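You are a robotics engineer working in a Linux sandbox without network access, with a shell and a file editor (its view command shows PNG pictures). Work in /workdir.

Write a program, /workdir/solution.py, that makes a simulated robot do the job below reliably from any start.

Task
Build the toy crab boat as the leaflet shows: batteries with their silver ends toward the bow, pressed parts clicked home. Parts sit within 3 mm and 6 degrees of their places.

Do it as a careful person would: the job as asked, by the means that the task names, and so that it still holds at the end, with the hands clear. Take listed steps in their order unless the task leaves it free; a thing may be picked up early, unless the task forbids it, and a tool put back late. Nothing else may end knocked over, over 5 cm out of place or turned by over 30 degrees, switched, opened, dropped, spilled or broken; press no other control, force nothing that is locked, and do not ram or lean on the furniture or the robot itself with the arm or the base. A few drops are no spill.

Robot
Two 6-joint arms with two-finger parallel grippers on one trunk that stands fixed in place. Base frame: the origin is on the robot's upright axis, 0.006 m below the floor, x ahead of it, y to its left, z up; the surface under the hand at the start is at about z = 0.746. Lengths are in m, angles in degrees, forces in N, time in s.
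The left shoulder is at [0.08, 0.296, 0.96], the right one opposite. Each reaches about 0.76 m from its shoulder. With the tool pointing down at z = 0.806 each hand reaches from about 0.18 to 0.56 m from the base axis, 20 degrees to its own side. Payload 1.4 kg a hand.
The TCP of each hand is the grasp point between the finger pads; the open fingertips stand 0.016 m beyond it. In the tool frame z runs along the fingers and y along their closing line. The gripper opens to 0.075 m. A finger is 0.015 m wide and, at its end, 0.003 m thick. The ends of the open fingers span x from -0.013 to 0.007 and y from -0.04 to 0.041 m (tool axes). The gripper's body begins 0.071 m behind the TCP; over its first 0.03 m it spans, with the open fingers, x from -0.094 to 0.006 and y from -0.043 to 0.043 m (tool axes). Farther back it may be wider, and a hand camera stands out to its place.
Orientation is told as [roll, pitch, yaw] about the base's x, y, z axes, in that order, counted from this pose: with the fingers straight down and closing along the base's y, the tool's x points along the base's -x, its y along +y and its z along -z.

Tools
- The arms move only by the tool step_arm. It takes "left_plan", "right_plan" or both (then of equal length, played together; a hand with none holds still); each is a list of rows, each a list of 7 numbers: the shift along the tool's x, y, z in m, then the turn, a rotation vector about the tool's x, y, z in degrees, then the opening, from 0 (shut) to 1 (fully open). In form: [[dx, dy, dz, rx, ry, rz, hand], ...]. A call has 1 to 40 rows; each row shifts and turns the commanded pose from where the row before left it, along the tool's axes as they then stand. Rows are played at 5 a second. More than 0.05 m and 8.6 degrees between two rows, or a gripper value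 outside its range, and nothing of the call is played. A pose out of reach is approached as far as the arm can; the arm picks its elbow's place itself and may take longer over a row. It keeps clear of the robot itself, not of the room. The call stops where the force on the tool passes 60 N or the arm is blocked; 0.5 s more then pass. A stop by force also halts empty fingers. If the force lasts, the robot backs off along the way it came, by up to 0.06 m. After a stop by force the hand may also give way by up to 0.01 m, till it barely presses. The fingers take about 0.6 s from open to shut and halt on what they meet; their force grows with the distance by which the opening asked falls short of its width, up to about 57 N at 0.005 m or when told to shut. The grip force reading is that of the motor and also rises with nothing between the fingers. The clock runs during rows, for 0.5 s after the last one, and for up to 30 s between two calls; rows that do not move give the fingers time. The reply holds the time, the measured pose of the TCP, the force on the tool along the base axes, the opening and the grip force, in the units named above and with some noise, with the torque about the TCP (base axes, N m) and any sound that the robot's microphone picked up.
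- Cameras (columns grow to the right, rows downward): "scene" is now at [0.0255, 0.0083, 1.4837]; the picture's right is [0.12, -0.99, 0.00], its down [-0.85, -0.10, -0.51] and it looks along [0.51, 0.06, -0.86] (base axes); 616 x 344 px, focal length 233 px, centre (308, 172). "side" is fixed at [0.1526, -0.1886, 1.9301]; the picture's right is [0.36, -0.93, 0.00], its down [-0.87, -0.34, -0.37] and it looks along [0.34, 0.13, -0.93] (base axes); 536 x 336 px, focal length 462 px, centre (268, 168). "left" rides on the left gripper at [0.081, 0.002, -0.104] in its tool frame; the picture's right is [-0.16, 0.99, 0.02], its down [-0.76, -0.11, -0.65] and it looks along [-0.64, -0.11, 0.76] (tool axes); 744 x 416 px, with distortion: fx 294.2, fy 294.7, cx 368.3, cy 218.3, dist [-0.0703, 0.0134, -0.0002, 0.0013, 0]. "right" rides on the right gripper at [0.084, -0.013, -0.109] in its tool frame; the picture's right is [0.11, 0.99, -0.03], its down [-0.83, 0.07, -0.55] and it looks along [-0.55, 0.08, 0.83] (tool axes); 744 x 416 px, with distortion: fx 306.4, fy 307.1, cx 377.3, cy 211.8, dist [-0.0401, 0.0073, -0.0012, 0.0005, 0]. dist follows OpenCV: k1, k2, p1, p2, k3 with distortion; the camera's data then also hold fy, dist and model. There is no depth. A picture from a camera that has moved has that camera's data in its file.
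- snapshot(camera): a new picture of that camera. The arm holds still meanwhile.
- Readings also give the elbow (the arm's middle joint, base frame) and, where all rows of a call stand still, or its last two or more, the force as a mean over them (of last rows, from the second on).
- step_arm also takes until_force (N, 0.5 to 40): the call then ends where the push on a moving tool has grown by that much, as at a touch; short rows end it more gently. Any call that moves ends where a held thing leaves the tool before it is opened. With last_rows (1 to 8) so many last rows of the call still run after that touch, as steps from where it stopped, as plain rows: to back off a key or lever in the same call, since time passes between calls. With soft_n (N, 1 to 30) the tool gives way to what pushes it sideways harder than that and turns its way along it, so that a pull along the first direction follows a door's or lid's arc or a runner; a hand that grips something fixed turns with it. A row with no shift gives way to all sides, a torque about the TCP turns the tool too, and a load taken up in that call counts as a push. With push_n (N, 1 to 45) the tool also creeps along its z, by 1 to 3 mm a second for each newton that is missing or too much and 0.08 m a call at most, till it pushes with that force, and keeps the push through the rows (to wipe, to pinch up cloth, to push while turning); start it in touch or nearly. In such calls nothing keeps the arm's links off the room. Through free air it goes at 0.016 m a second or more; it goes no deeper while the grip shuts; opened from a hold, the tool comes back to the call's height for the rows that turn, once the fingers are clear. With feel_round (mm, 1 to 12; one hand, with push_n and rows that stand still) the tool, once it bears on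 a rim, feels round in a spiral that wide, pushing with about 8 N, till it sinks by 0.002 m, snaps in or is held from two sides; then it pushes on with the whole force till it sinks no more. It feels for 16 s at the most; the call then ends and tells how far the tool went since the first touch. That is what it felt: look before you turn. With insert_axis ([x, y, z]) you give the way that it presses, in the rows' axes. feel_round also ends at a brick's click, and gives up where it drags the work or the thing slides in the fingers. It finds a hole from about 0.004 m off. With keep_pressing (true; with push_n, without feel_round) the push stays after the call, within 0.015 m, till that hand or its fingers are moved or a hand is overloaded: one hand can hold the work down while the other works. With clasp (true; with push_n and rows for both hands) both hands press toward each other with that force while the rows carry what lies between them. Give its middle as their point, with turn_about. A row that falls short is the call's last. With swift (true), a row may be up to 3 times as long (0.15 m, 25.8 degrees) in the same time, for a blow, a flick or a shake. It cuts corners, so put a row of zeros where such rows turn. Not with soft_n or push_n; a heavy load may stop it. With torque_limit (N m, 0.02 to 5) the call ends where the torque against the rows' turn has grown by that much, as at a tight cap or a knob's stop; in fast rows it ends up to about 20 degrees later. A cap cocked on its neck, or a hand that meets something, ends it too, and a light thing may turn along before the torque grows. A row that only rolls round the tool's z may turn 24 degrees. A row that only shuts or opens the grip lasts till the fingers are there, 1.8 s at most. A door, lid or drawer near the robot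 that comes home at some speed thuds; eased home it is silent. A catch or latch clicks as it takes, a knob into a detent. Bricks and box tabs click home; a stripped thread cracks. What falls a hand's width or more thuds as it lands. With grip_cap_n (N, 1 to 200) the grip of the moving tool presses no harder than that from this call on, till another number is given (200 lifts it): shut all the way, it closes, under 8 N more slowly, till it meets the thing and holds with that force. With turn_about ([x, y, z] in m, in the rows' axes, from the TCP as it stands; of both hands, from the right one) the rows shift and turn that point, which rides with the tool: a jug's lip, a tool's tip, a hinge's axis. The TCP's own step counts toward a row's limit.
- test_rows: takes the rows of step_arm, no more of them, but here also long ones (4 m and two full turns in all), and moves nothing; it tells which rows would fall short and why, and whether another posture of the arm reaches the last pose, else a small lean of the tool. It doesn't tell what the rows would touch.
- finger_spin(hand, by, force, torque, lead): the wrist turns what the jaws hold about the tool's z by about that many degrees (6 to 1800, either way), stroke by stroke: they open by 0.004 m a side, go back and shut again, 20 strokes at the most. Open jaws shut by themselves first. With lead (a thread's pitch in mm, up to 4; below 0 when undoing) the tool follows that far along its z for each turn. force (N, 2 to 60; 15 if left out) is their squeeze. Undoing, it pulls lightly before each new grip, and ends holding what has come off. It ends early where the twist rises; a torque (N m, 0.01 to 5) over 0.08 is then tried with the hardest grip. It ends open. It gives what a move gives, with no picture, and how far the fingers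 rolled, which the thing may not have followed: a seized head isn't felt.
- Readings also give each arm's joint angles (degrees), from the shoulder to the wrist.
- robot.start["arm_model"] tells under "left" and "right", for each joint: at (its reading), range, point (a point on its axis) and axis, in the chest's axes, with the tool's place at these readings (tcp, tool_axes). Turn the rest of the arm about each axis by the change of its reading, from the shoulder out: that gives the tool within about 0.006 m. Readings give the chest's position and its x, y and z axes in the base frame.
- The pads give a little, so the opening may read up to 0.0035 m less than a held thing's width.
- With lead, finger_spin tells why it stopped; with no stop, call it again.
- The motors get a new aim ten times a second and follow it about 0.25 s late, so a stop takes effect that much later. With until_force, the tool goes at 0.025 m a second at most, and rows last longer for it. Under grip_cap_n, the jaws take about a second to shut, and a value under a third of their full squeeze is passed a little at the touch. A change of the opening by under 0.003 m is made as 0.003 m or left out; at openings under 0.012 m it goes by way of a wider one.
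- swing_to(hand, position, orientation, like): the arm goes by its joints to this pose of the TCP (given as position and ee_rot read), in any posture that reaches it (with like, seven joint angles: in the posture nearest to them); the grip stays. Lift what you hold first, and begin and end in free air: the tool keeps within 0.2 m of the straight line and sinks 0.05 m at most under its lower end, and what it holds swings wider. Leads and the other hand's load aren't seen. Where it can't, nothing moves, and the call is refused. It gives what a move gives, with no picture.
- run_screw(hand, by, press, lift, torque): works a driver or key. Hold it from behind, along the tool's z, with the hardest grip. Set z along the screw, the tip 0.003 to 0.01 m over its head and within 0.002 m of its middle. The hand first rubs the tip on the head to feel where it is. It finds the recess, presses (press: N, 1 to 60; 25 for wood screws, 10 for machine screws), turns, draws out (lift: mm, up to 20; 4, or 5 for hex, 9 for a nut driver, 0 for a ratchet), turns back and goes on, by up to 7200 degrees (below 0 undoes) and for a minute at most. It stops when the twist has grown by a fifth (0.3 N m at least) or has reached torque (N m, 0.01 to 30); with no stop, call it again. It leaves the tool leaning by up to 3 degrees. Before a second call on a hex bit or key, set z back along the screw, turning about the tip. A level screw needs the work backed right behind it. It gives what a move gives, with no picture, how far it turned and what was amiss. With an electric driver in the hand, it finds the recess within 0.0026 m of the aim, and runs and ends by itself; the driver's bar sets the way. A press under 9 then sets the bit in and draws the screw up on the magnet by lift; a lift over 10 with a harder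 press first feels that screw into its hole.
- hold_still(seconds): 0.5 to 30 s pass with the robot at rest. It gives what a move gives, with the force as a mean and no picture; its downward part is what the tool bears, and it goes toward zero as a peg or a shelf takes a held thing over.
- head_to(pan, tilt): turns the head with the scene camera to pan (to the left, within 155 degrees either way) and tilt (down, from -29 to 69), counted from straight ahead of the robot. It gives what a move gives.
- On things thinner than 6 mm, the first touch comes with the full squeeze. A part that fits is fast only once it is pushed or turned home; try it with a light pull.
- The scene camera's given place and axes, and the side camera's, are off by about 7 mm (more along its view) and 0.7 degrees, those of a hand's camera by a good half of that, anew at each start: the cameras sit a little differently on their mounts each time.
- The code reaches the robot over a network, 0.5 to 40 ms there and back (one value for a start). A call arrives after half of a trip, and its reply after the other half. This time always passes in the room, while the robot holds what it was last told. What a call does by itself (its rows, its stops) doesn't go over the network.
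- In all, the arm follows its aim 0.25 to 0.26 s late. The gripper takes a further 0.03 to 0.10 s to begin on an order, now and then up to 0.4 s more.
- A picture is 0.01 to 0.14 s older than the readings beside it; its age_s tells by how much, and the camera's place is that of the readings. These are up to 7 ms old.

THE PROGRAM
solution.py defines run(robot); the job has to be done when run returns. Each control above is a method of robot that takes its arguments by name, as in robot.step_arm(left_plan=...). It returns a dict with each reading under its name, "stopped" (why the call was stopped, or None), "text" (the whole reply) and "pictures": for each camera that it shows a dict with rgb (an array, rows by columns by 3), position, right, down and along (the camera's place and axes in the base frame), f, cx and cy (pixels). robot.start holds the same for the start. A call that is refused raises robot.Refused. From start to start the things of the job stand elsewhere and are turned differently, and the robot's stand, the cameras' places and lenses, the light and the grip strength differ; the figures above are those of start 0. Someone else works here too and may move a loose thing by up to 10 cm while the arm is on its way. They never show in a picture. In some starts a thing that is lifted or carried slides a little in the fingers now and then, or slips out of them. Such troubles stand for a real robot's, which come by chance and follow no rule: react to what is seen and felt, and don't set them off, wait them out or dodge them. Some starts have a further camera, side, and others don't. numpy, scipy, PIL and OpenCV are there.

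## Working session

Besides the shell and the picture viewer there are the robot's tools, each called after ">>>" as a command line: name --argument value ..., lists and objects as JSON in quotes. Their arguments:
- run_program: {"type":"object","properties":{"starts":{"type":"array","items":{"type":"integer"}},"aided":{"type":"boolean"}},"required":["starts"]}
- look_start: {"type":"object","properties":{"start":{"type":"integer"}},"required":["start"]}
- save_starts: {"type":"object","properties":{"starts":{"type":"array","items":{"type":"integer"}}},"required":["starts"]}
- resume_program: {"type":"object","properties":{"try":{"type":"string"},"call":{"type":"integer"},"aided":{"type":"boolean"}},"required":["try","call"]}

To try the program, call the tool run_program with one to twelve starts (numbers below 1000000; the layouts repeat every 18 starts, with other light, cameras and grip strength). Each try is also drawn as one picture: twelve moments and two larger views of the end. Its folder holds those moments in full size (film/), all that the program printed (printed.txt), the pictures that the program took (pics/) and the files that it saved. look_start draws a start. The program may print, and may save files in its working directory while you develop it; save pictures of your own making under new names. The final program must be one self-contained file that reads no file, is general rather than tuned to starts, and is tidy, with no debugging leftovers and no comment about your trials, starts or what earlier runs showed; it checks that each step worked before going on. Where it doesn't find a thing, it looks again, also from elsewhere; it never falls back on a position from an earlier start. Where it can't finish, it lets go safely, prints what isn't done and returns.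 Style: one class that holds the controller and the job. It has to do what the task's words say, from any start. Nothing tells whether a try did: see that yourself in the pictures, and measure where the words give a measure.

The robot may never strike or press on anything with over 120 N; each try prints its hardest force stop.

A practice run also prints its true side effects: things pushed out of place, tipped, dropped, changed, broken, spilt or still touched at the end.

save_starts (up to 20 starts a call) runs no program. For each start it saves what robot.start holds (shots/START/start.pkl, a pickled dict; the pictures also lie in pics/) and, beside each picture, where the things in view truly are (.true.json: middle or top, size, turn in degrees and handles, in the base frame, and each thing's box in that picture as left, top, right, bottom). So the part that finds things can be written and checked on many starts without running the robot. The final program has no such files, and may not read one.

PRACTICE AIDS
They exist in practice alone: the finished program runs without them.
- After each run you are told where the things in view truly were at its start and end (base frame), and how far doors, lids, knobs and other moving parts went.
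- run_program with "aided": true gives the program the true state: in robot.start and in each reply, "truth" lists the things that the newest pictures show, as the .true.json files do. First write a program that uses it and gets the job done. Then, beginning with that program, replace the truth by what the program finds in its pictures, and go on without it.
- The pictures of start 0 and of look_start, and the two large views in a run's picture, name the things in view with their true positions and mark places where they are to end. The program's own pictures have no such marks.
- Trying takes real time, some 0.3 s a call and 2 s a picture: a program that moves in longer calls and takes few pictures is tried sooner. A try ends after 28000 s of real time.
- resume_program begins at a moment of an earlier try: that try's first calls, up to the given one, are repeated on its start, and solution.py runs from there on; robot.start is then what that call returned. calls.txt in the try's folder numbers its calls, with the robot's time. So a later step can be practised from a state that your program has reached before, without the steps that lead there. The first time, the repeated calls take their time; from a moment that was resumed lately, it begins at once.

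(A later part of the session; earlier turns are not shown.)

```bash
cd /workdir; cat src/64_handle.py
```

```text
    # ------------------------------------------------------------ taking and leaving parts

    def set_fingers(self, arm, opening, **options):
        arm.asked = opening
        self.play(arm, [arm.aim] * 4, **options)

    def holding(self, arm):
        """Whether the hand still has its part; keeps the part's pose up to date."""
        part = arm.held
        if part:
            part.pose = self.tool(arm) @ arm.grasp
            if arm.opening < min(arm.width - 4, 2.5):
                lowest = carry(part.pose, part.mesh.corners)[:, 2].min()
                part.pose = shift(z=ground_under(part.pose[None, :3, 3], self.others(part))[0][0] - lowest) @ part.pose
                part.sure, arm.held = False, None
        return bool(arm.held)

    def let_go(self, arm, opening):
        """Opens the hand and draws it back along its fingers."""
        self.holding(arm)
        self.set_fingers(arm, min(max(opening, arm.opening + 5), FULL_OPENING))
        arm.held = None
        self.slide(arm, shift(z=2) @ self.tool(arm) @ shift(z=-BACK_OFF))

    def sight(self, arm, part):
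        """Fits a part to a picture of the hand that is about to touch it; gives its pose as that arm reckons it."""
        view = self.look(arm)
        reckoned = view.pose
        score = self.refit(part, [view], upright_spread(part.pose, 2, 0.7, 0.7, 4)).scores[0]
        return reckoned @ inverse(view.pose) @ part.pose, score

    def approach(self, part, move, side):
        """Takes the hand to its place at a part from one side; gives the part's pose in the hand, or None."""
        arm, start, pad = move.arm, part.pose, shift(PAD_X, 0, 10)
        self.park(self.other(arm))
        arm.asked = move.openings[0]
        if not self.travel(arm, solve_arm(arm.root, pose(at=BACK_OFF * side) @ start @ move.grip)):
            return None
        reckoned, score = self.sight(arm, part)
        far, turned = apart(part.pose @ move.grip, start @ move.grip)
        if score < 0.27 or far > 8 or turned > 12:
            part.pose, part.sure = start, False
            return None
        for back, loose in ((16, 2.5), (0, 1), (0, 1)):
            if not back and reach_doubt(arm.joints) > 1:
                reckoned = self.sight(arm, part)[0]
            tool = pose(at=back * side) @ reckoned @ move.grip
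            if apart(tool, self.tool(arm))[0] > 4:
                self.slide(arm, tool)
            self.settle(arm, tool @ pad, pad, np.diag([1, 1, 1, 40, 40, 40]) / loose, 5)
        return inverse(self.tool(arm)) @ reckoned

    def pick(self, part, move):
        """Takes a part as planned and lifts it; tells whether the hand has it."""
        arm, grasp = move.arm, self.approach(part, move, -(part.pose @ move.grip)[:3, 2])
        if grasp is None:
            return False
        self.set_fingers(arm, 0, grip_cap_n=40)
        if move.centre is not None:
            line, centre = grasp[:3, :3] @ move.grip[:3, 1], carry(grasp, move.centre)
            grasp = pose(at=centre * (1, 0, 1)) @ nudge([0, 0, 0, *np.cross(line, Y)]) @ pose(at=-centre) @ grasp
        arm.held, arm.grasp, arm.first_grasp, arm.width = part, grasp, grasp, move.width
        if self.holding(arm) and (move.centre is None or -4.5 < arm.opening - move.width < 2.5):
            self.slide(arm, shift(z=LIFT) @ self.tool(arm))
            if self.holding(arm):
                return True
        part.sure = False
        self.let_go(arm, move.openings[0])
        return False

    def see_grasp(self, arm, views, base=None):
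        """Sees how the held part lies in the hand, whose own picture is the first; tells whether the part showed.

        A part that has slid between the pads is sought along them."""
        part, into, pad = arm.held, np.kron(np.eye(2), arm.grasp[:3, :3].T), shift(PAD_X, 0, 9)
        spread = (into @ np.diag([2, 0.5, 2, *np.radians([1.2, 1, 1.2])]) ** 2 @ into.T + swivel_spread(part.mesh, 0 * Z, Z, 3)
                  + swivel_spread(part.mesh, (inverse(arm.grasp) @ pad)[:3, 3], arm.grasp[1, :3], 4))
        movers, tried = views + self.scene(), []
        before = [one.pose for one in movers]
        slides = pad @ nudge(self.rng.normal(size=(20, 6)) * (4, 0, 4, 0, 0.2, 0)) @ inverse(pad)
        for doubt, grasp in [(0, arm.first_grasp), (0.05, arm.grasp)] + [(0.12, grasp) for grasp in slides @ arm.grasp]:
            for one, place in zip(movers, before):
                one.pose = place
            part.pose = self.tool(arm) @ grasp
            score = self.refit(part, views, spread if doubt else spread / 5, base, True).scores[0]
            tried.append((score - doubt, doubt, [one.pose for one in movers]))
            score, doubt, places = max(tried, key=lambda one: one[0])
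            if len(tried) > 1 and score > 0.3:
                break
        for one, place in zip(movers, places):
            one.pose = place
        arm.grasp = arm.mount @ inverse(views[0].pose) @ part.pose
        arm.first_grasp = arm.grasp if doubt else arm.first_grasp
        return score > 0.2

    def push(self, arm, point, forces, aim=None):
        """Leans on a point that the hand touches with one force after the other, on top of an aim."""
        levers = np.degrees(jacobian(arm_frames(arm.root, self.posture(arm)), point)[:3]) / 1000
        aims = (arm.joints if aim is None else aim) + np.array(forces) @ levers / STIFFNESS
        allowed = apart(tool_pose(arm.root, aims), tool_pose(arm.root, arm.joints))[0] < MOST_LEAD
        return self.play(arm, np.clip([arm.aim, *aims[allowed]], JOINT_LOW - 3, JOINT_HIGH + 3))

    def set_down(self, arm, goal):
        """Puts the held part on the table."""
        part = arm.held
        if self.travel(arm, solve_arm(arm.root, shift(z=LIFT) @ goal @ inverse(arm.grasp))) and self.holding(arm):
            planned = goal @ inverse(arm.grasp)
            self.see_grasp(arm, [self.look(arm)])
            if apart(planned @ arm.grasp, goal)[1] > 8:
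                goal = shift(z=-carry(planned @ arm.grasp, part.mesh.corners)[:, 2].min()) @ planned @ arm.grasp
            self.slide(arm, shift(z=5) @ goal @ inverse(arm.grasp))
            self.settle(arm, shift(z=5) @ goal, arm.grasp, np.diag([.2, .2, .4, 50, 50, 10]), 4)
            self.slide(arm, shift(z=-2) @ goal @ inverse(arm.grasp), 4)
            self.push(arm, goal[:3, 3], [0 * Z])
            if self.holding(arm):
                self.let_go(arm, arm.width + 16)
                part.pose = levelled(part, part.pose)

    def rake(self, part, move):
        """Slides a part over the table with the shut fingers."""
        arm = move.arm
        if self.approach(part, move, Z) is not None:
            tools = pose(at=np.linspace(0, move.stroke, 8) - 7 * Z) @ self.tool(arm)
            self.glide(arm, solve_arm(arm.root, tools), 3)
            self.slide(arm, shift(z=LIFT) @ self.tool(arm))
            part.pose, part.sure = pose(at=0.7 * move.stroke) @ part.pose, False

    # ------------------------------------------------------------ putting parts in

    def line_up(self, arm, step):
        """Sees the held part and its seat with both cameras; gives the seat as this arm reckons it, or None."""
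        views = [self.look(arm), self.look(self.other(arm))]
        reckoned = views[0].pose
        if not (self.holding(arm) and self.see_grasp(arm, views, self.named(step.base))):
            return None
        return reckoned @ inverse(views[0].pose) @ self.seat_of(arm.held, step)

    def shoulder_arc(self, arm, point, rise):
        """The turn of the shoulder that raises a point by so much: its degrees and its pose."""
        frames = arm_frames(arm.root, self.posture(arm))
        degrees = rise / jacobian(frames, point)[2, 1]
        return degrees, frames[1] @ turn(Y, degrees) @ inverse(frames[1])

    def hover(self, arm, mouth, loose):
        """Settles the held part where the shoulder alone will take it down into its seat's mouth."""
        over = self.shoulder_arc(arm, mouth[:3, 3], 5)[1] @ mouth
        drift = (over - mouth)[:2, 3] / 5
        swing = max(arm.held.mesh.radius * (arm.held.kind != "mast"), 15) / 0.5
        allowed = np.diag([1 / 0.4, 1 / 0.4, 1 / 2.5, max(swing / 3, 30), max(swing / 3, 30), swing]) / loose
        allowed[:2, 2] = -drift * allowed[0, 0]
        return self.settle(arm, over, arm.grasp, allowed)

    def height_over(self, arm, seat):
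        return (self.tool(arm) @ arm.grasp - seat)[2, 3]

    def bow(self, arm, point, rise):
        """Raises or lowers a point by the shoulder alone, so that the other joints stay stuck where they are."""
        shoulder, degrees = np.eye(6)[1], self.shoulder_arc(arm, point, rise)[0]
        lead = friction_lead(arm.joints, np.sign(degrees))[1]
        start = arm.aim * (1 - shoulder) + arm.joints * shoulder
        self.play(arm, start + np.outer(lead + degrees * np.array([0, .25, .5, .75, 1, 1]), shoulder))

    def insert(self, arm, step, seat):
        """Lowers the held part from over its seat; tells whether it went in."""
        entry, point = step.entry * self.scale, seat[:3, 3]
        self.bow(arm, point, entry - 4 - self.height_over(arm, seat))
        if self.height_over(arm, seat) > entry - 2:
            self.push(arm, point, np.outer([1, 2, 2], -Z), arm.aim)
        if step.drop + 2 < self.height_over(arm, seat) < entry - 1.5:
            self.slide(arm, shift(z=step.drop - self.height_over(arm, seat)) @ self.tool(arm), 3)
        return self.height_over(arm, seat) < entry - 1.5

    def press_home(self, arm, forces):
        """Presses down harder and harder, leaning a little the hand's way; tells whether something clicked."""
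        frames = arm_frames(arm.root, self.posture(arm))
        point = carry(frames[6], FINGERTIP)
        lean = unit(point - frames[3, :3, 3]) * (1, 1, 0)
        way, before, aim, last = lean * min(1, 0.18 / length(lean)) - Z, self.clicks, arm.aim, 0
        for force in forces:
            if self.clicks == before:
                if not self.push(arm, point, np.outer([*np.linspace(last, force, 4)[1:], force], way), aim):
                    return self.clicks > before
                last = force
        self.push(arm, point, np.outer(np.linspace(last, 0, 5)[1:], way), aim)
        return self.clicks > before

    def watch(self, arm, goal, entry):
        """Takes the other hand's camera to where it sees the held part go to its goal."""
        part, watcher, tool = arm.held, self.other(arm), goal @ inverse(arm.grasp)
        worker = [arm_bodies(arm_frames(arm.root, solve_arm(arm.root, place)), arm.opening, arm.mount, False)
                  for place in (shift(z=entry) @ tool, tool, tool @ shift(z=-BACK_OFF))]
        points = carry(shift(z=[0, entry + 5]) @ goal, surface_points(part.mesh, 40)[0]).reshape(-1, 3)
        watcher.asked = 0
        plan = plan_view(watcher, points, self.others(part) + worker[0], obstacles_of(sum(worker, self.scene() + [self.trunk])),
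                         [(tool @ arm.mount)[:3, 3]], 130 + 80 * (part.kind in BIG), self.rng)
        if plan.posture is not None:
            self.travel(watcher, plan.posture)

    def seat(self, part, step, move):
        """Takes the held part to its seat, with the other hand's camera watching, and puts it in."""
        arm, entry, goal = move.arm, step.entry * self.scale, shift(z=-step.drop) @ move.goal
        if not (self.travel(arm, solve_arm(arm.root, shift(z=entry + 25) @ move.goal @ move.grip)) and self.holding(arm)):
            return
        self.slide(arm, shift(z=entry + 14) @ goal @ inverse(arm.grasp))
        if not self.holding(arm):
            return
        self.watch(arm, goal, entry)
        before, obstacles = self.clicks, obstacles_of(self.others(part))
        for attempt, aside in enumerate(PROBES):
            for loose in (2, 1, 1, 1)[attempt > 0:]:
                seat, was = self.line_up(arm, step), self.tool(arm)
                if seat is None or not self.fits_in(arm, shift(z=step.drop + np.array([2, entry])) @ seat, obstacles):
                    return
                self.hover(arm, shift(*aside, entry - 0.5) @ seat, loose)
                if not self.holding(arm):
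                    return
                if loose == 1 and apart(was, self.tool(arm))[0] * reach_doubt(arm.joints) < 4:
                    break
            if self.insert(arm, step, seat) or attempt == len(PROBES) - 1:
                break
            self.bow(arm, seat[:3, 3], 5)
        eyes = [arm, self.other(arm)]
        if len(step.press) and self.clicks == before:
            self.park(eyes.pop())
            self.press_home(arm, (3, 7, 12, 18))
        elif self.height_over(arm, seat) > step.drop + 1:
            self.press_home(arm, (3,))
        part.clicked = len(step.press) > 0 and self.clicks > before
        self.push(arm, seat[:3, 3], [-Z])
        self.let_go(arm, move.openings[1])
        self.check_seat(part, step, [self.look(one) for one in eyes])

    def fits_in(self, arm, places, obstacles):
        """Whether the hand reaches, and has room, with its part in all of these places."""
        tools = places @ inverse(arm.grasp)
        return (joint_room(solve_arm(arm.root, tools) - arm.faults[0]).min() > -3
                and ball_room(obstacles, tools, hand_balls(arm, arm.opening), 1).min() > -1)

    def tamp(self, part, step):
        """Presses a part that lies in its seat with the shut fingers, till it clicks."""
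        for point in self.scale * step.press:
            point = carry(inverse(part.pose) @ self.goal_of(step), point)
            obstacles = obstacles_of(self.scene() + [self.trunk])
            move = cheapest(plan_tamp(arm, part, point, obstacles, self.rng) for arm in self.arms.values())
            if move and self.approach(part, move, Z) is not None:
                self.bow(move.arm, carry(part.pose, point), -5)
                part.clicked = self.press_home(move.arm, (4, 10, 17, 25, 33, 40, 47))
                self.slide(move.arm, shift(z=BACK_OFF) @ self.tool(move.arm))
                self.check_seat(part, step, [self.look(move.arm)])
                if part.clicked:
                    return

    def check_seat(self, part, step, views):
        """Sees how a part lies at its seat; it counts as seated unless another pose fits the pictures clearly better."""
        seat, fits = inverse(self.goal_of(step)) @ self.seat_of(part, step), []
        swivels = part.kind in ("mast", "rudder")
        snug, loose = (0.5, 0.4, 0.5, 1), (2, 3, 6, 6)
        for doubt, spread, swing in [(0, snug, 0), (0.07, loose, 0)] + [(0.02, snug, way) for way in SWINGS] * swivels:
            if abs(swing) > 15 and max(fit[0] for fit in fits) > 0.35:
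                break
            part.pose = self.goal_of(step) @ seat @ turn(Z, swing)
            spread = upright_spread(part.pose, *spread) + swivel_spread(part.mesh, 0 * Z, Z, 8 * swivels)
            fit = self.refit(part, copies(views), spread, self.named(step.base))
            fits.append((fit.scores[0] - doubt, inverse(self.goal_of(step)) @ part.pose))
        score, place = max(fits, key=lambda fit: fit[0])
        part.pose, part.sure = self.goal_of(step) @ (seat if part.clicked else place), score > 0.3 or part.clicked
```

```bash
cd /workdir; cat src/50_plan.py
```

```text
# ---------------------------------------------------------------- keeping clear

def finger_balls():
    balls, z = [], 14.5
    while z > FINGER[0, 0]:
        aft, fore, inner, outer = (np.interp(z, FINGER[:, 0], column) for column in FINGER.T[1:])
        radius = max((outer - inner) / 2, 1.4)
        spacing = 1.2 * radius + 2.2
        balls += [(x, inner + radius, z, radius)
                  for x in np.linspace(aft + radius - 1, fore - radius + 0.5, int((fore - aft) / spacing) + 1)]
        z -= spacing
    return np.array(balls)


# Balls are rows of x, y, z and radius.
FINGER_BALLS = finger_balls()
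PALM_BALLS = np.array([(x, y, -78, 19) for x in (-77, -55, -33, -11) for y in (-26, 0, 26)]
                      + [(-44, 0, z, 36) for z in (-110, -140, -170)] + [(x, 0, -120, 15) for x in range(10, 91, 20)])
LINK_BALLS = {2: np.array([(x, 0, 60, 44) for x in (50, 100, 150, 200, 245)] + [(0, 0, 0, 50)]),
              3: np.array([(0, 0, -40, 40), (35, 0, -74, 36), (-35, 0, -74, 36)])}
TRUNK_MESH = mesh_of([block("robot", -40, 0, 320, 800, 700, 900), block("robot", -30, 0, 160, 160, 900, 1550),
                      *[rod("robot", 60, 900, 1020, shift(65, y)) for y in (-300, 300)]])


def obstacles_of(bodies):
    """Search trees of points on the bodies' surfaces, a fine and a coarse one."""
    fine, coarse = [], []
    for body in bodies:
        mesh, plain = body.mesh, body.mesh.paints.max() <= PAINT["robot"]
        if not hasattr(mesh, "dots"):
            mesh.dots = [surface_points(mesh, int(mesh.areas.sum() / (150 if plain else area)) + 9)[0] for area in (2.5, 30)]
        fine.append(carry(body.pose, mesh.dots[0]))
        coarse.append(carry(body.pose, mesh.dots[1]))
    return [cKDTree(np.vstack(points), balanced_tree=False) for points in (fine, coarse)]


def hand_balls(arm, opening, rough=False):
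    """The hand, in the tool's frame."""
    finger = FINGER_BALLS + (0, opening / 2, 0, 0)
    if rough:
        finger = np.vstack([finger[finger[:, 3] < 5][::4] + (0, 0, 0, 1), finger[finger[:, 3] >= 5]])
    finger = np.vstack([finger, [(x, opening / 2 + 16, -66, 10) for x in (-84, -57, -31, -4)]])
    return np.vstack([finger, finger * (1, -1, 1, 1), PALM_BALLS, np.r_[carry(arm.mount, (0, 0, -14)), 16]])


def table_room(poses, balls):
    """For each pose, the height of the lowest ball over the table, which the fingertips may touch."""
    return (poses[:, 2, :3] @ balls[:, :3].T + poses[:, 2, 3:] - balls[:, 3] + 2 * (balls[:, 3] < 2)).min(1)


def ball_room(obstacles, poses, balls, enough):
    """For each pose, the least distance of the balls from the table and the obstacles, up to enough."""
    centres, radii = carry(poses, balls[:, :3]), balls[:, 3]
    room = np.minimum(table_room(poses, balls), enough)
    for low, high in ((25, 60), (5, 25), (0, 5)):
        sized, free = (radii > low) & (radii <= high), room > 0
        if sized.any() and free.any():
            far = obstacles[low > 0].query(centres[free][:, sized], distance_upper_bound=radii[sized].max() + enough)[0]
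            room[free] = np.minimum(room[free], (far - radii[sized]).min(-1))
    return room


def arm_room(arm, obstacles, postures, opening, enough):
    """For each posture, the least distance of an arm and of what it holds from the obstacles, up to enough."""
    frames, balls = arm_frames(arm.root, postures), hand_balls(arm, opening, True)
    if arm.held:
        count = int(np.clip(arm.held.mesh.areas.sum() / 60, 50, 600))
        balls = np.vstack([balls, np.c_[carry(arm.grasp, surface_points(arm.held.mesh, count)[0]), np.full(count, 2)]])
    return np.min([ball_room(obstacles, frames[:, link], some, enough)
                   for link, some in {6: balls, **LINK_BALLS}.items()], 0)


def find_way(arm, obstacles, start, goal, opening, rng):
    """Postures from start to goal between which the arm can go straight by its joints, or None."""
    ends = np.array([start, goal])
    at_ends, tips = arm_room(arm, obstacles, ends, opening, 30), tool_pose(arm.root, ends)[:, :3, 3]

    def free(one, two, wanted):
        postures = in_steps([one, two], 14, 4)
        gone = length(tool_pose(arm.root, postures)[:, None, :3, 3] - tips)
        needed = np.minimum((0.7 * at_ends - 1 + 0.2 * gone).min(1), wanted)
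        return all((arm_room(arm, obstacles, postures[first::4], opening, 30) >= needed[first::4]).all()
                   for first in (2, 0, 1, 3) if first < len(postures))

    for attempt in range(300):
        wanted = max(28 - attempt / 8, 12)
        lifts = np.outer(rng.uniform(0, min(4 * attempt, 45), 2), (0, -1, 0, 0, 0, 0))
        over = ends + lifts + rng.normal(size=(2, 6)) * np.clip(attempt / 4 - 4, 0, 22)
        if attempt % 3 == 2:
            over[:, 3:] = over[rng.integers(2), 3:]
        if (joint_room(over - arm.faults[0]) >= min(0, joint_room(ends - arm.faults[0]).min())).all():
            if free(*over, wanted) and free(start, over[0], wanted) and free(over[1], goal, wanted):
                return np.array([start, *over, goal]) if attempt else ends
    return None


def posture_cost(arm, tools):
    """How awkward tool poses are for an arm; infinite where they are out of its reach."""
    joints = solve_arm(arm.root, tools) - arm.faults[0]
    room = np.minimum(joint_room(joints), np.minimum(72 - abs(joints[..., 4]), 220 - joints[..., 2] - joints[..., 3]))
    return np.where(room > 1, 24 / (abs(room) + 3) + (joints[..., 4] / 45) ** 4 + reach_doubt(joints), np.inf)


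# ---------------------------------------------------------------- grips

def all_round(centre, width, cost=0, ways=range(0, 180, 15)):
    return [(centre, turn(Z, way)[:3, 0], width, cost) for way in ways]


# Where a part can be held: the point between the pads, the closing line, the width, and a cost.
HOLDS = {
    "ballast": [((0, 0, 12), Y, 23.6, 0), ((0, 0, 12), X, 53.6, 0), ((0, 0, 7.6), Z, 15.3, 1)],
    "motor": [((0, 0, 12), Y, 23.6, 0), ((0, 0, 14), Y, 23.6, 1.5), ((1.1, 0, 17), X, 29.7, 5), ((0, 0, 9), Z, 18, 1)],
    "battery": [((0, 0, 0), Y, 13.6, 0), ((0, 0, 0), X, 48.4, 3)],
    "rudder": all_round((0, 0, 34), 13.4, 0, (90,)) + all_round((0, 0, 34), 13.4, 1, (45, 60, 75, 105, 120, 135))
              + [((-20, 0, 27), Y, 3.6, 3), ((-27, 0, 18), Y, 3.6, 4), ((1, 0, 30.2), Z, 23.7, 2),
                 *[((-14.5, 1.7 * side, 19), turn(Z, -8 * side)[:3, 0], 42.4, 8) for side in (1, -1)]],
    "deck": [((46.1, 0, 13), X, 49.4, 1), ((32, 0, 13), Y, 43.2, 3), ((-13.1, 0, 16), Y, 46.6, 0)],
    "creel": [((0, 0, 18), Y, 38.4, 0), ((0, 0, 11.5), X, 30, 4)],
    "drum": [((0, 0, 0), X, 17.4, 0)],
    "hatch": all_round((0, 0, 15), 11.6) + [((0, 0, 7), X, 34.1, 3), ((0, 0, 7), Y, 40, 3)],
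    "mast": all_round((0, 0, 10), 15.8, 0) + all_round((0, 0, 32), 7.1, 1) + all_round((0, 0, 65), 6.5, 2),
    "ring": [((0, 0, 5.8), X, 35, 0)],
    "wheelhouse": [((0, 0, 33), Y, 50.2, 0), ((0, 0, 33), X, 56.2, 0.5), ((0, 0, 21), Z, 41.8, 2),
                   *[((0, y, 35), Y, 3.3, 3) for y in (-23.4, 23.4)], *[((x, 0, 35), X, 3.3, 3) for x in (-26.4, 26.4)]],
    "roof": all_round((-16.1, 0, 17.5), 11.4, 0.5) + [((0, 0, 8), Y, 55.5, 0)],
    "red light": [((0, 0, 10), X, 12.6, 0)],
    "green light": [((0, 0, 10), X, 12.6, 0)],
    "stack": [((0, 0, 25), X, 21.4, 0)],
}
PAD_X = -2
FINGERTIP = np.array([PAD_X, 0, 15.5])
BACK_OFF = 55
LIFT = 40


def grips_of(part, scale, arm):
    """The tool poses, in a part's own frame, in which the hand can hold it."""
    body = obstacles_of([Record(mesh=part.mesh, pose=shift(z=1000))])
    depths = np.array([12, 10, 7, 2])
    hands = pairs(pairs(turn(Y, np.arange(0, 360, 5)), twofold(Z)), shift(-PAD_X, 0, -depths))
    rows = []
    for centre, line, width, cost in HOLDS[part.kind]:
        down = X if line[2] else -Z
        tools = pose(np.stack([np.cross(line, down), line, down], 1), scale * np.array(centre)) @ hands
        fits = np.all([ball_room(body, shift(z=1000) @ tools, hand_balls(arm, scale * width + gap), 2) > least
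                       for gap, least in ((3, 0.3), (12, 1))], 0)
        rows += [(tool, scale * width, cost + (depth / 8) ** 2, scale * np.array(centre))
                 for tool, depth in zip(tools[fits], np.resize(depths, len(tools))[fits])]
    return Record(**dict(zip(("tools", "widths", "costs", "centres"), map(np.array, zip(*rows)))))


def grip_options(arm, grips, places, rise, wanted=True):
    """The grips that an arm reaches on a part in any of the places, and can lift it by rise with."""
    upward = places[:, 2, :3] @ grips.tools[:, :3, :3]
    grip, place = np.nonzero((upward[..., 2] < 0.1) & (abs(upward[..., 1]) < 0.62) & np.reshape(wanted, (-1, 1)))
    tools = places[place] @ grips.tools[grip]
    cost = posture_cost(arm, tools) + (angle(tools[:, :3, 2], -Z) / 40) ** 2 + 12 * tools[:, 2, 1] ** 2
    good = np.isfinite(cost)
    ends = np.array([shift(z=rise) @ tools[good], tools[good] @ shift(z=-BACK_OFF)])
    balls = np.vstack([hand_balls(arm, 30)[-len(PALM_BALLS) - 1:] + (0, 0, 0, 2), FINGER_BALLS])
    good[good] = np.isfinite(posture_cost(arm, ends)).all(0) & (table_room(tools[good], balls) > 1.2)
    return Record(grip=grip[good], place=places[place[good]], tool=tools[good], cost=cost[good], rise=rise,
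                  opening=np.full(good.sum(), np.nan))


def check_option(arm, grips, options, number, obstacles, gaps):
    """Adds to an option's cost how tight it is for the hand, with the best of the gaps beside the part."""
    tool, width = options.tool[number], grips.widths[options.grip[number]]
    balls = hand_balls(arm, width)
    room = ball_room(obstacles, tool[None], balls, 2)[0]
    if room > 1.2:
        room = ball_room(obstacles, shift(z=np.linspace(0, options.rise, 4)) @ tool, balls, 12).min()
    best = (np.inf, 0)
    for opening in np.minimum(width + 2 * np.array(gaps), FULL_OPENING) if room > 1.2 else ():
        least = min(room, ball_room(obstacles, tool @ shift(z=[0, -8, -25, -BACK_OFF]), hand_balls(arm, opening), 12).min())
        if least > 1.2:
            best = min(best, (12 / least + 4 * gaps[0] / (opening - width), opening))
    options.cost[number] += best[0]
    options.opening[number] = best[1]


def plan_move(arm, part, start, goals, rise, obstacles, limit=np.inf):
    """The best way for one arm to take a part from start to one of the goals, if it costs less than limit."""
    grips = part.grips
    take = grip_options(arm, grips, start @ lookalikes(part, 10), LIFT)
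    leave = grip_options(arm, grips, goals, rise, np.isin(np.arange(len(grips.costs)), take.grip))
    while len(leave.grip):
        least = np.full((2, len(grips.costs)), np.inf)
        hopes = [options.cost + 3 * np.isnan(options.opening) for options in (take, leave)]
        for row, options, hope in zip(least, (take, leave), hopes):
            np.minimum.at(row, options.grip, hope)
        total = least.sum(0) + grips.costs
        grip = total.argmin()
        if not total[grip] < limit:
            break
        first, second = (np.where(options.grip == grip, hope, np.inf).argmin() for options, hope in zip((take, leave), hopes))
        if np.isnan(leave.opening[second]):
            check_option(arm, grips, leave, second, obstacles, (3.5, 2))
        elif np.isnan(take.opening[first]):
            check_option(arm, grips, take, first, obstacles, (8, 5, 3))
        else:
            twin = inverse(start) @ take.place[first]
            return Record(arm=arm, cost=total[grip], goal=leave.place[second] @ inverse(twin), hold=grips.tools[grip],
                          grip=twin @ grips.tools[grip], centre=carry(twin, grips.centres[grip]), width=grips.widths[grip],
                          openings=(take.opening[first], leave.opening[second]))
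    return None


def best_move(arms, part, start, goals, rise, obstacles, limit=np.inf):
    best = None
    for arm in arms:
        best = plan_move(arm, part, start, goals, rise, obstacles, best.cost if best else limit) or best
    return best


def link_costs(arms, part, stops, ends, rise, obstacles):
    """For each stop in the open, about what it costs to move a part between there and one of the ends."""
    grips, costs = part.grips, np.full(len(stops), np.inf)
    for arm in arms:
        options, least = grip_options(arm, grips, ends, rise), np.full(len(grips.costs), np.inf)
        order = np.argsort(options.cost + grips.costs[options.grip])
        for number in np.r_[order[:100], order[100::len(order) // 300 + 1]]:
            if options.cost[number] + 4 < least[options.grip[number]]:
                check_option(arm, grips, options, number, obstacles, (4,))
                least[options.grip[number]] = min(least[options.grip[number]], options.cost[number])
        for number, stop in enumerate(stops if np.isfinite(least).any() else ()):
            there = grip_options(arm, grips, stop @ lookalikes(part, 20), LIFT, np.isfinite(least))
            costs[number] = np.min(there.cost + (least + grips.costs)[there.grip], initial=costs[number])
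    return costs


def free_stops(part, rests, top, obstacles, rng, count):
    """Random poses in which a part can be put down on the table, clear of everything."""
    spots = np.c_[rng.triangular((200, -520), (380, 0), (650, 520), (30000, 2)), np.zeros(30000)]
    stops = pose(at=spots) @ turn(Z, rng.uniform(0, 360, len(spots))) @ rests[rng.integers(len(rests), size=len(spots))]
    points, big = surface_points(part.mesh, 150)[0], part.kind in BIG
    stops = stops[inside(top, spots) > 45]
    for some in (points[::25], points):
        placed = carry(stops, some)
        clear = obstacles[1].query(placed * (1, 1, 0.2), distance_upper_bound=18 if big else 22)[0].min(1)
        stops = stops[np.isinf(clear) & (inside(top, placed).min(1) > (-15 if big else 25))][:8 * count]
    return stops[:count]


def reachable_tools(arm, points, obstacles, rng, count):
    """Up to so many random, free tool poses that an arm reaches with its fingertips at one of the points."""
    draws, kept = 5 * count, np.zeros((0, 4, 4))
    for _ in range(6):
        if len(kept) < 10:
            outward = heading(points[0] - arm.root[:3, 3]) + rng.normal(0, 30, draws)
            turns = turn(Z, outward) @ turn(Y, 180 - 70 * np.sqrt(rng.random(draws))) @ turn(Z, rng.uniform(0, 360, draws))
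        else:
            turns = pose(rng.choice(kept, draws)[:, :3, :3]) @ nudge(rng.normal(size=(draws, 6)) * (0, 0, 0, .06, .06, .2))
        tools = pose(at=rng.choice(points, draws)) @ turns @ pose(at=-FINGERTIP)
        tools = tools[np.isfinite(posture_cost(arm, tools))][:count]
        kept = np.vstack([kept, tools[ball_room(obstacles, tools, hand_balls(arm, 0, True), 1) > 0]])
        if len(kept) >= count:
            break
    return kept[:count]


def plan_snatch(arm, part, obstacles, rng):
    """A rough grip on a part that lies where no proper one can be had; it will do to carry the part nearer."""
    points, faces = surface_points(part.mesh, int(np.clip(part.mesh.areas.sum() / 3, 800, 3000)))
    normals = part.mesh.normals[faces]
    inner = rng.integers(len(points), size=20000)
    inner = carry(part.pose, points[inner] - rng.uniform(0, 9, (len(inner), 1)) * normals[inner])
    tools = reachable_tools(arm, inner, obstacles, rng, 15000) @ shift(z=4.5)
    found = []
    for tool, half in zip(tools, itertools.cycle((12, 25, 50))):
        into = inverse(tool) @ part.pose
        x, y, z = carry(into, points).T
        between = (abs(x - PAD_X) < 5) & (abs(y) < half) & (abs(z - 5) < 8)
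        if between.sum() < 8:
            continue
        y, facing, on_pad = y[between], normals[between] @ into[1, :3], np.c_[x, z][between]
        touched = y > y.max() - 0.8, y < y.min() + 0.8
        square = min(facing[touched[0]].max(), -facing[touched[1]].min())
        askew = length(on_pad[touched[0]].mean(0) - on_pad[touched[1]].mean(0)) / (np.ptp(y) + 4)
        if square > 0.75 and np.ptp(y) < 62:
            tool = tool @ shift(y=(y.max() + y.min()) / 2)
            lever = length(carry(inverse(tool) @ part.pose, part.mesh.middle) - (PAD_X, 0, 8))
            found.append((20 * (1 - square) + 3 * askew + 8 * tool[2, 1] ** 2 + lever / 8, tool, np.ptp(y)))
    best, own = None, obstacles_of([part])
    for cost, tool, width in sorted(found, key=lambda option: option[0])[:1200]:
        cost += posture_cost(arm, np.array([tool, shift(z=LIFT) @ tool])).max()
        for opening in np.minimum(width + np.array([10, 18, 28]), FULL_OPENING):
            if cost < (best.cost - 2 if best else np.inf):
                way, balls = tool @ shift(z=[0, -8, -25, -BACK_OFF]), hand_balls(arm, opening)
                room = min(ball_room(obstacles, np.array([*way, shift(z=LIFT) @ tool]), balls, 8).min(),
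                           ball_room(own, way, balls, 8).min())
                if room > 1.5 and (not best or cost + 14 / room < best.cost):
                    best = Record(arm=arm, cost=cost + 14 / room, grip=inverse(part.pose) @ tool, centre=None, width=width,
                                  openings=(opening, opening))
    return best


def best_touch(arm, part, tools, costs, strokes, obstacles):
    """The best of the poses in which the shut fingers can come down on a part and then make a stroke."""
    best, balls = None, hand_balls(arm, 0)
    for number in np.argsort(costs)[:min(np.isfinite(costs).sum(), 1500)]:
        if best and costs[number] + 2 > best.cost:
            break
        stroke = strokes[number]
        way = pose(at=[BACK_OFF * Z, 20 * Z, 0 * Z, stroke / 3, stroke * 2 / 3, stroke, stroke + LIFT * Z]) @ tools[number]
        room = ball_room(obstacles, way, balls, 7).min()
        cost = costs[number] + 14 / max(room, 1)
        if room > 1.5 and np.isfinite(posture_cost(arm, way)).all() and (not best or cost < best.cost):
            best = Record(arm=arm, cost=cost, grip=inverse(part.pose) @ tools[number], stroke=stroke, openings=(0, 0))
    return best


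def plan_tamp(arm, part, point, obstacles, rng):
    """A pose in which the shut fingers can press down on a point of a part; they lie across a round one."""
    tools = reachable_tools(arm, carry(part.pose, [point]) + 4 * Z, obstacles, rng, 3000)
    costs = posture_cost(arm, tools) + (angle(tools[:, :3, 2], -Z) / 10) ** 2
    if part.axis is not None:
        costs += 20 * (tools[:, :3, 0] @ part.pose[:3, :3] @ part.axis) ** 2
    return best_touch(arm, part, tools, costs, np.zeros((len(tools), 3)), obstacles)


def plan_rake(arm, part, top, obstacles, rng):
    """A stroke of the shut fingers that brings a part to where it is easier to take; a round one rolls half as far."""
    middle, skin = carry(part.pose, part.mesh.middle), carry(part.pose, surface_points(part.mesh, 2000)[0])

    def trouble(points):
        reach = length((points - arm.root[:3, 3])[..., :2])
        crowd = obstacles[1].query(points + 50 * Z)[0]
        return sum(np.maximum(excess, 0) for excess in (reach - 540, 240 - reach, (70 - crowd) / 2, 60 - inside(top, points)))

    ways, upper = turn(Z, np.arange(0, 360, 10))[:, :3, 0], skin[skin[:, 2] > skin[:, 2].min() + 5][::10]
    strokes = ways[:, None] * np.arange(0, 71, 5)[:, None]
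    room = obstacles[0].query(upper + strokes[:, :, None], distance_upper_bound=9)[0].min(2)
    gains = (trouble(middle) - trouble(middle + strokes) + length(strokes) / 10) * np.cumprod(room > min(room[0, 0] - 1, 8), 1)
    strokes, gains = strokes[np.arange(len(ways)), gains.argmax(1)], gains.max(1)
    tools = reachable_tools(arm, rng.normal(rng.choice(skin, 20000), 4), obstacles, rng, 8000)
    balls = hand_balls(arm, 0)
    balls = balls[balls[:, 2] > -25]
    centres = carry(tools, balls[:, :3])
    far, nearest = cKDTree(skin).query(centres, distance_upper_bound=10)
    first = np.arange(len(tools)), (far - balls[:, 3]).argmin(1)
    gap, touched = (far - balls[:, 3])[first], skin[nearest[first] % len(skin)]
    behind = unit(touched - centres[first]) @ ways.T
    aside = np.cross(touched - middle, Z) @ ways.T
    share = np.ones_like(behind)
    if part.axis is not None and abs(part.pose[2, :3] @ part.axis) < 0.5:
        rolls = abs(ways @ part.pose[:3, :3] @ part.axis) < 0.9
        overhang = (carry(tools, FINGERTIP) - middle) @ ways.T
        share, gains = np.where(rolls, np.clip(1.6 * overhang / (length(strokes) + 1), 0, 1), 1), gains / (1 + rolls)
    costs = posture_cost(arm, tools)[:, None] / 4 + 6 * (1 - behind) + (aside / 3) ** 2 - 3 * np.sqrt(gains * share * abs(behind))
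    costs[(behind < 0.05) | (gains * share < 3) | (abs(gap - 1) > 1)[:, None]] = np.inf
    costs[ball_room(obstacles_of([part]), shift(z=6) @ tools, balls, 2) < 0.5] = np.inf
    chosen = np.arange(len(tools)), costs.argmin(1)
    return best_touch(arm, part, tools, costs[chosen], strokes[chosen[1]] * share[chosen][:, None], obstacles)


def cheapest(moves):
    return min(filter(None, moves), key=lambda move: move.cost, default=None)


def plan_view(arm, points, bodies, obstacles, others, distance, rng):
    """A posture from which an arm's camera sees the points, from another side than the other cameras, or None."""
    count, middle = 20000, points.mean(0)
    toward = unit(rng.normal(size=(count, 3)))
    toward[:, 2] = -abs(toward[:, 2])
    far = distance * rng.triangular(0.8, 0.8, 3.5, count)
    facing = turn(Z, heading(toward)) @ turn(Y, angle(toward, Z)) @ turn(Z, rng.uniform(0, 360, count))
    aside = rng.uniform((-22, -28), (3, 28), (count, 2))
    cameras = pose(at=middle - far[:, None] * toward) @ facing @ turn(X, aside[:, 0]) @ turn(Y, aside[:, 1])
    tools = cameras @ inverse(arm.mount)
    cost = posture_cost(arm, tools) / 4 + 2 * far / distance + (toward[:, 2] + 0.65) ** 2 * 4 + (toward[:, 2] > -0.25) * 5
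    for other in others:
        cost += 4 * (toward @ unit(middle - other)) ** 4
    reached = np.isfinite(cost)
    for point in rng.choice(points, 12):
        cost[reached] += (cast(point, -toward[reached], bodies)[0] < far[reached]) / 2
    order = np.argsort(cost)[:min(np.isfinite(cost).sum(), 800)]
    best = Record(cost=np.inf, posture=None)
    for some in np.array_split(order, 20):
        if not len(some) or cost[some[0]] > best.cost:
            break
        postures = solve_arm(arm.root, tools[some])
        free = np.all([arm_room(arm, obstacles, postures - (0, raised, 0, 0, 0, 0), arm.asked, 30) > 24
                       for raised in (0, 10, 22)], 0)
        for number, posture in zip(some[free], postures[free]):
            view = Record(**vars(arm.lens))
            view.pose, view.robot = cameras[number], arm_bodies(arm_frames(arm.root, posture), arm.asked, arm.mount, True)
            share = in_sight(view, points, bodies, 15).mean()
            if share > 0.2 and cost[number] + 4 * (1 - share) < best.cost:
                best = Record(cost=cost[number] + 4 * (1 - share), posture=posture, arm=arm)
    return best


# ---------------------------------------------------------------- the leaflet's steps

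def new_step(kind, base, at, entry, drop=0, press=()):
    """A part, what it sits on and where, how far over its seat it begins to go in, how far it may sink by itself,
    and where on it to press, if it has to click."""
    return Record(kind=kind, base=base, at=np.array(at), entry=entry, drop=drop, press=np.array(press))


STEPS = [
    new_step("ballast", "hull", (58.0, 0, 25.5), 5, drop=2),
    new_step("motor", "hull", (-122.2, 0, 25.5), 5, press=[(1, 0, 17.4)]),
    new_step("battery", "hull", (-66.2, 0, 36), 11.4, press=[(0, 0, 6.8)]),
    new_step("battery", "hull", (-6.1, 0, 36), 11.4, press=[(0, 0, 6.8)]),
    new_step("rudder", "hull", (-190.5, 0, 22.8), 18.3),
    new_step("deck", "hull", (0, 0, 69.4), 7.6, press=[(4, 0, 4.2), (-136, 0, 4.2), (60, 0, 17.3)]),
    new_step("creel", "deck", (-96.2, 0, 4.2), 5.4, drop=1),
    new_step("creel", "deck", (-136.3, 0, 4.2), 5.4, drop=1),
    new_step("drum", "deck", (-13.1, 0, 19.5), 14),
    new_step("hatch", "deck", (-54.1, 0, 5.3), 5.7),
    new_step("ring", "deck", (124.2, 0, 4.2), 15, drop=4),
    new_step("mast", "deck", (94.1, 0, 4.2), 12),
    new_step("wheelhouse", "deck", (46.1, 0, 4.2), 13),
    new_step("roof", "wheelhouse", (0, 0, 35.3), 6.5),
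    new_step("red light", "roof", (20.1, 18, 10.2), 8.3),
    new_step("green light", "roof", (20.1, -18, 10.2), 8.3),
    new_step("stack", "roof", (-16.1, 0, 10.2), 12),
]
```

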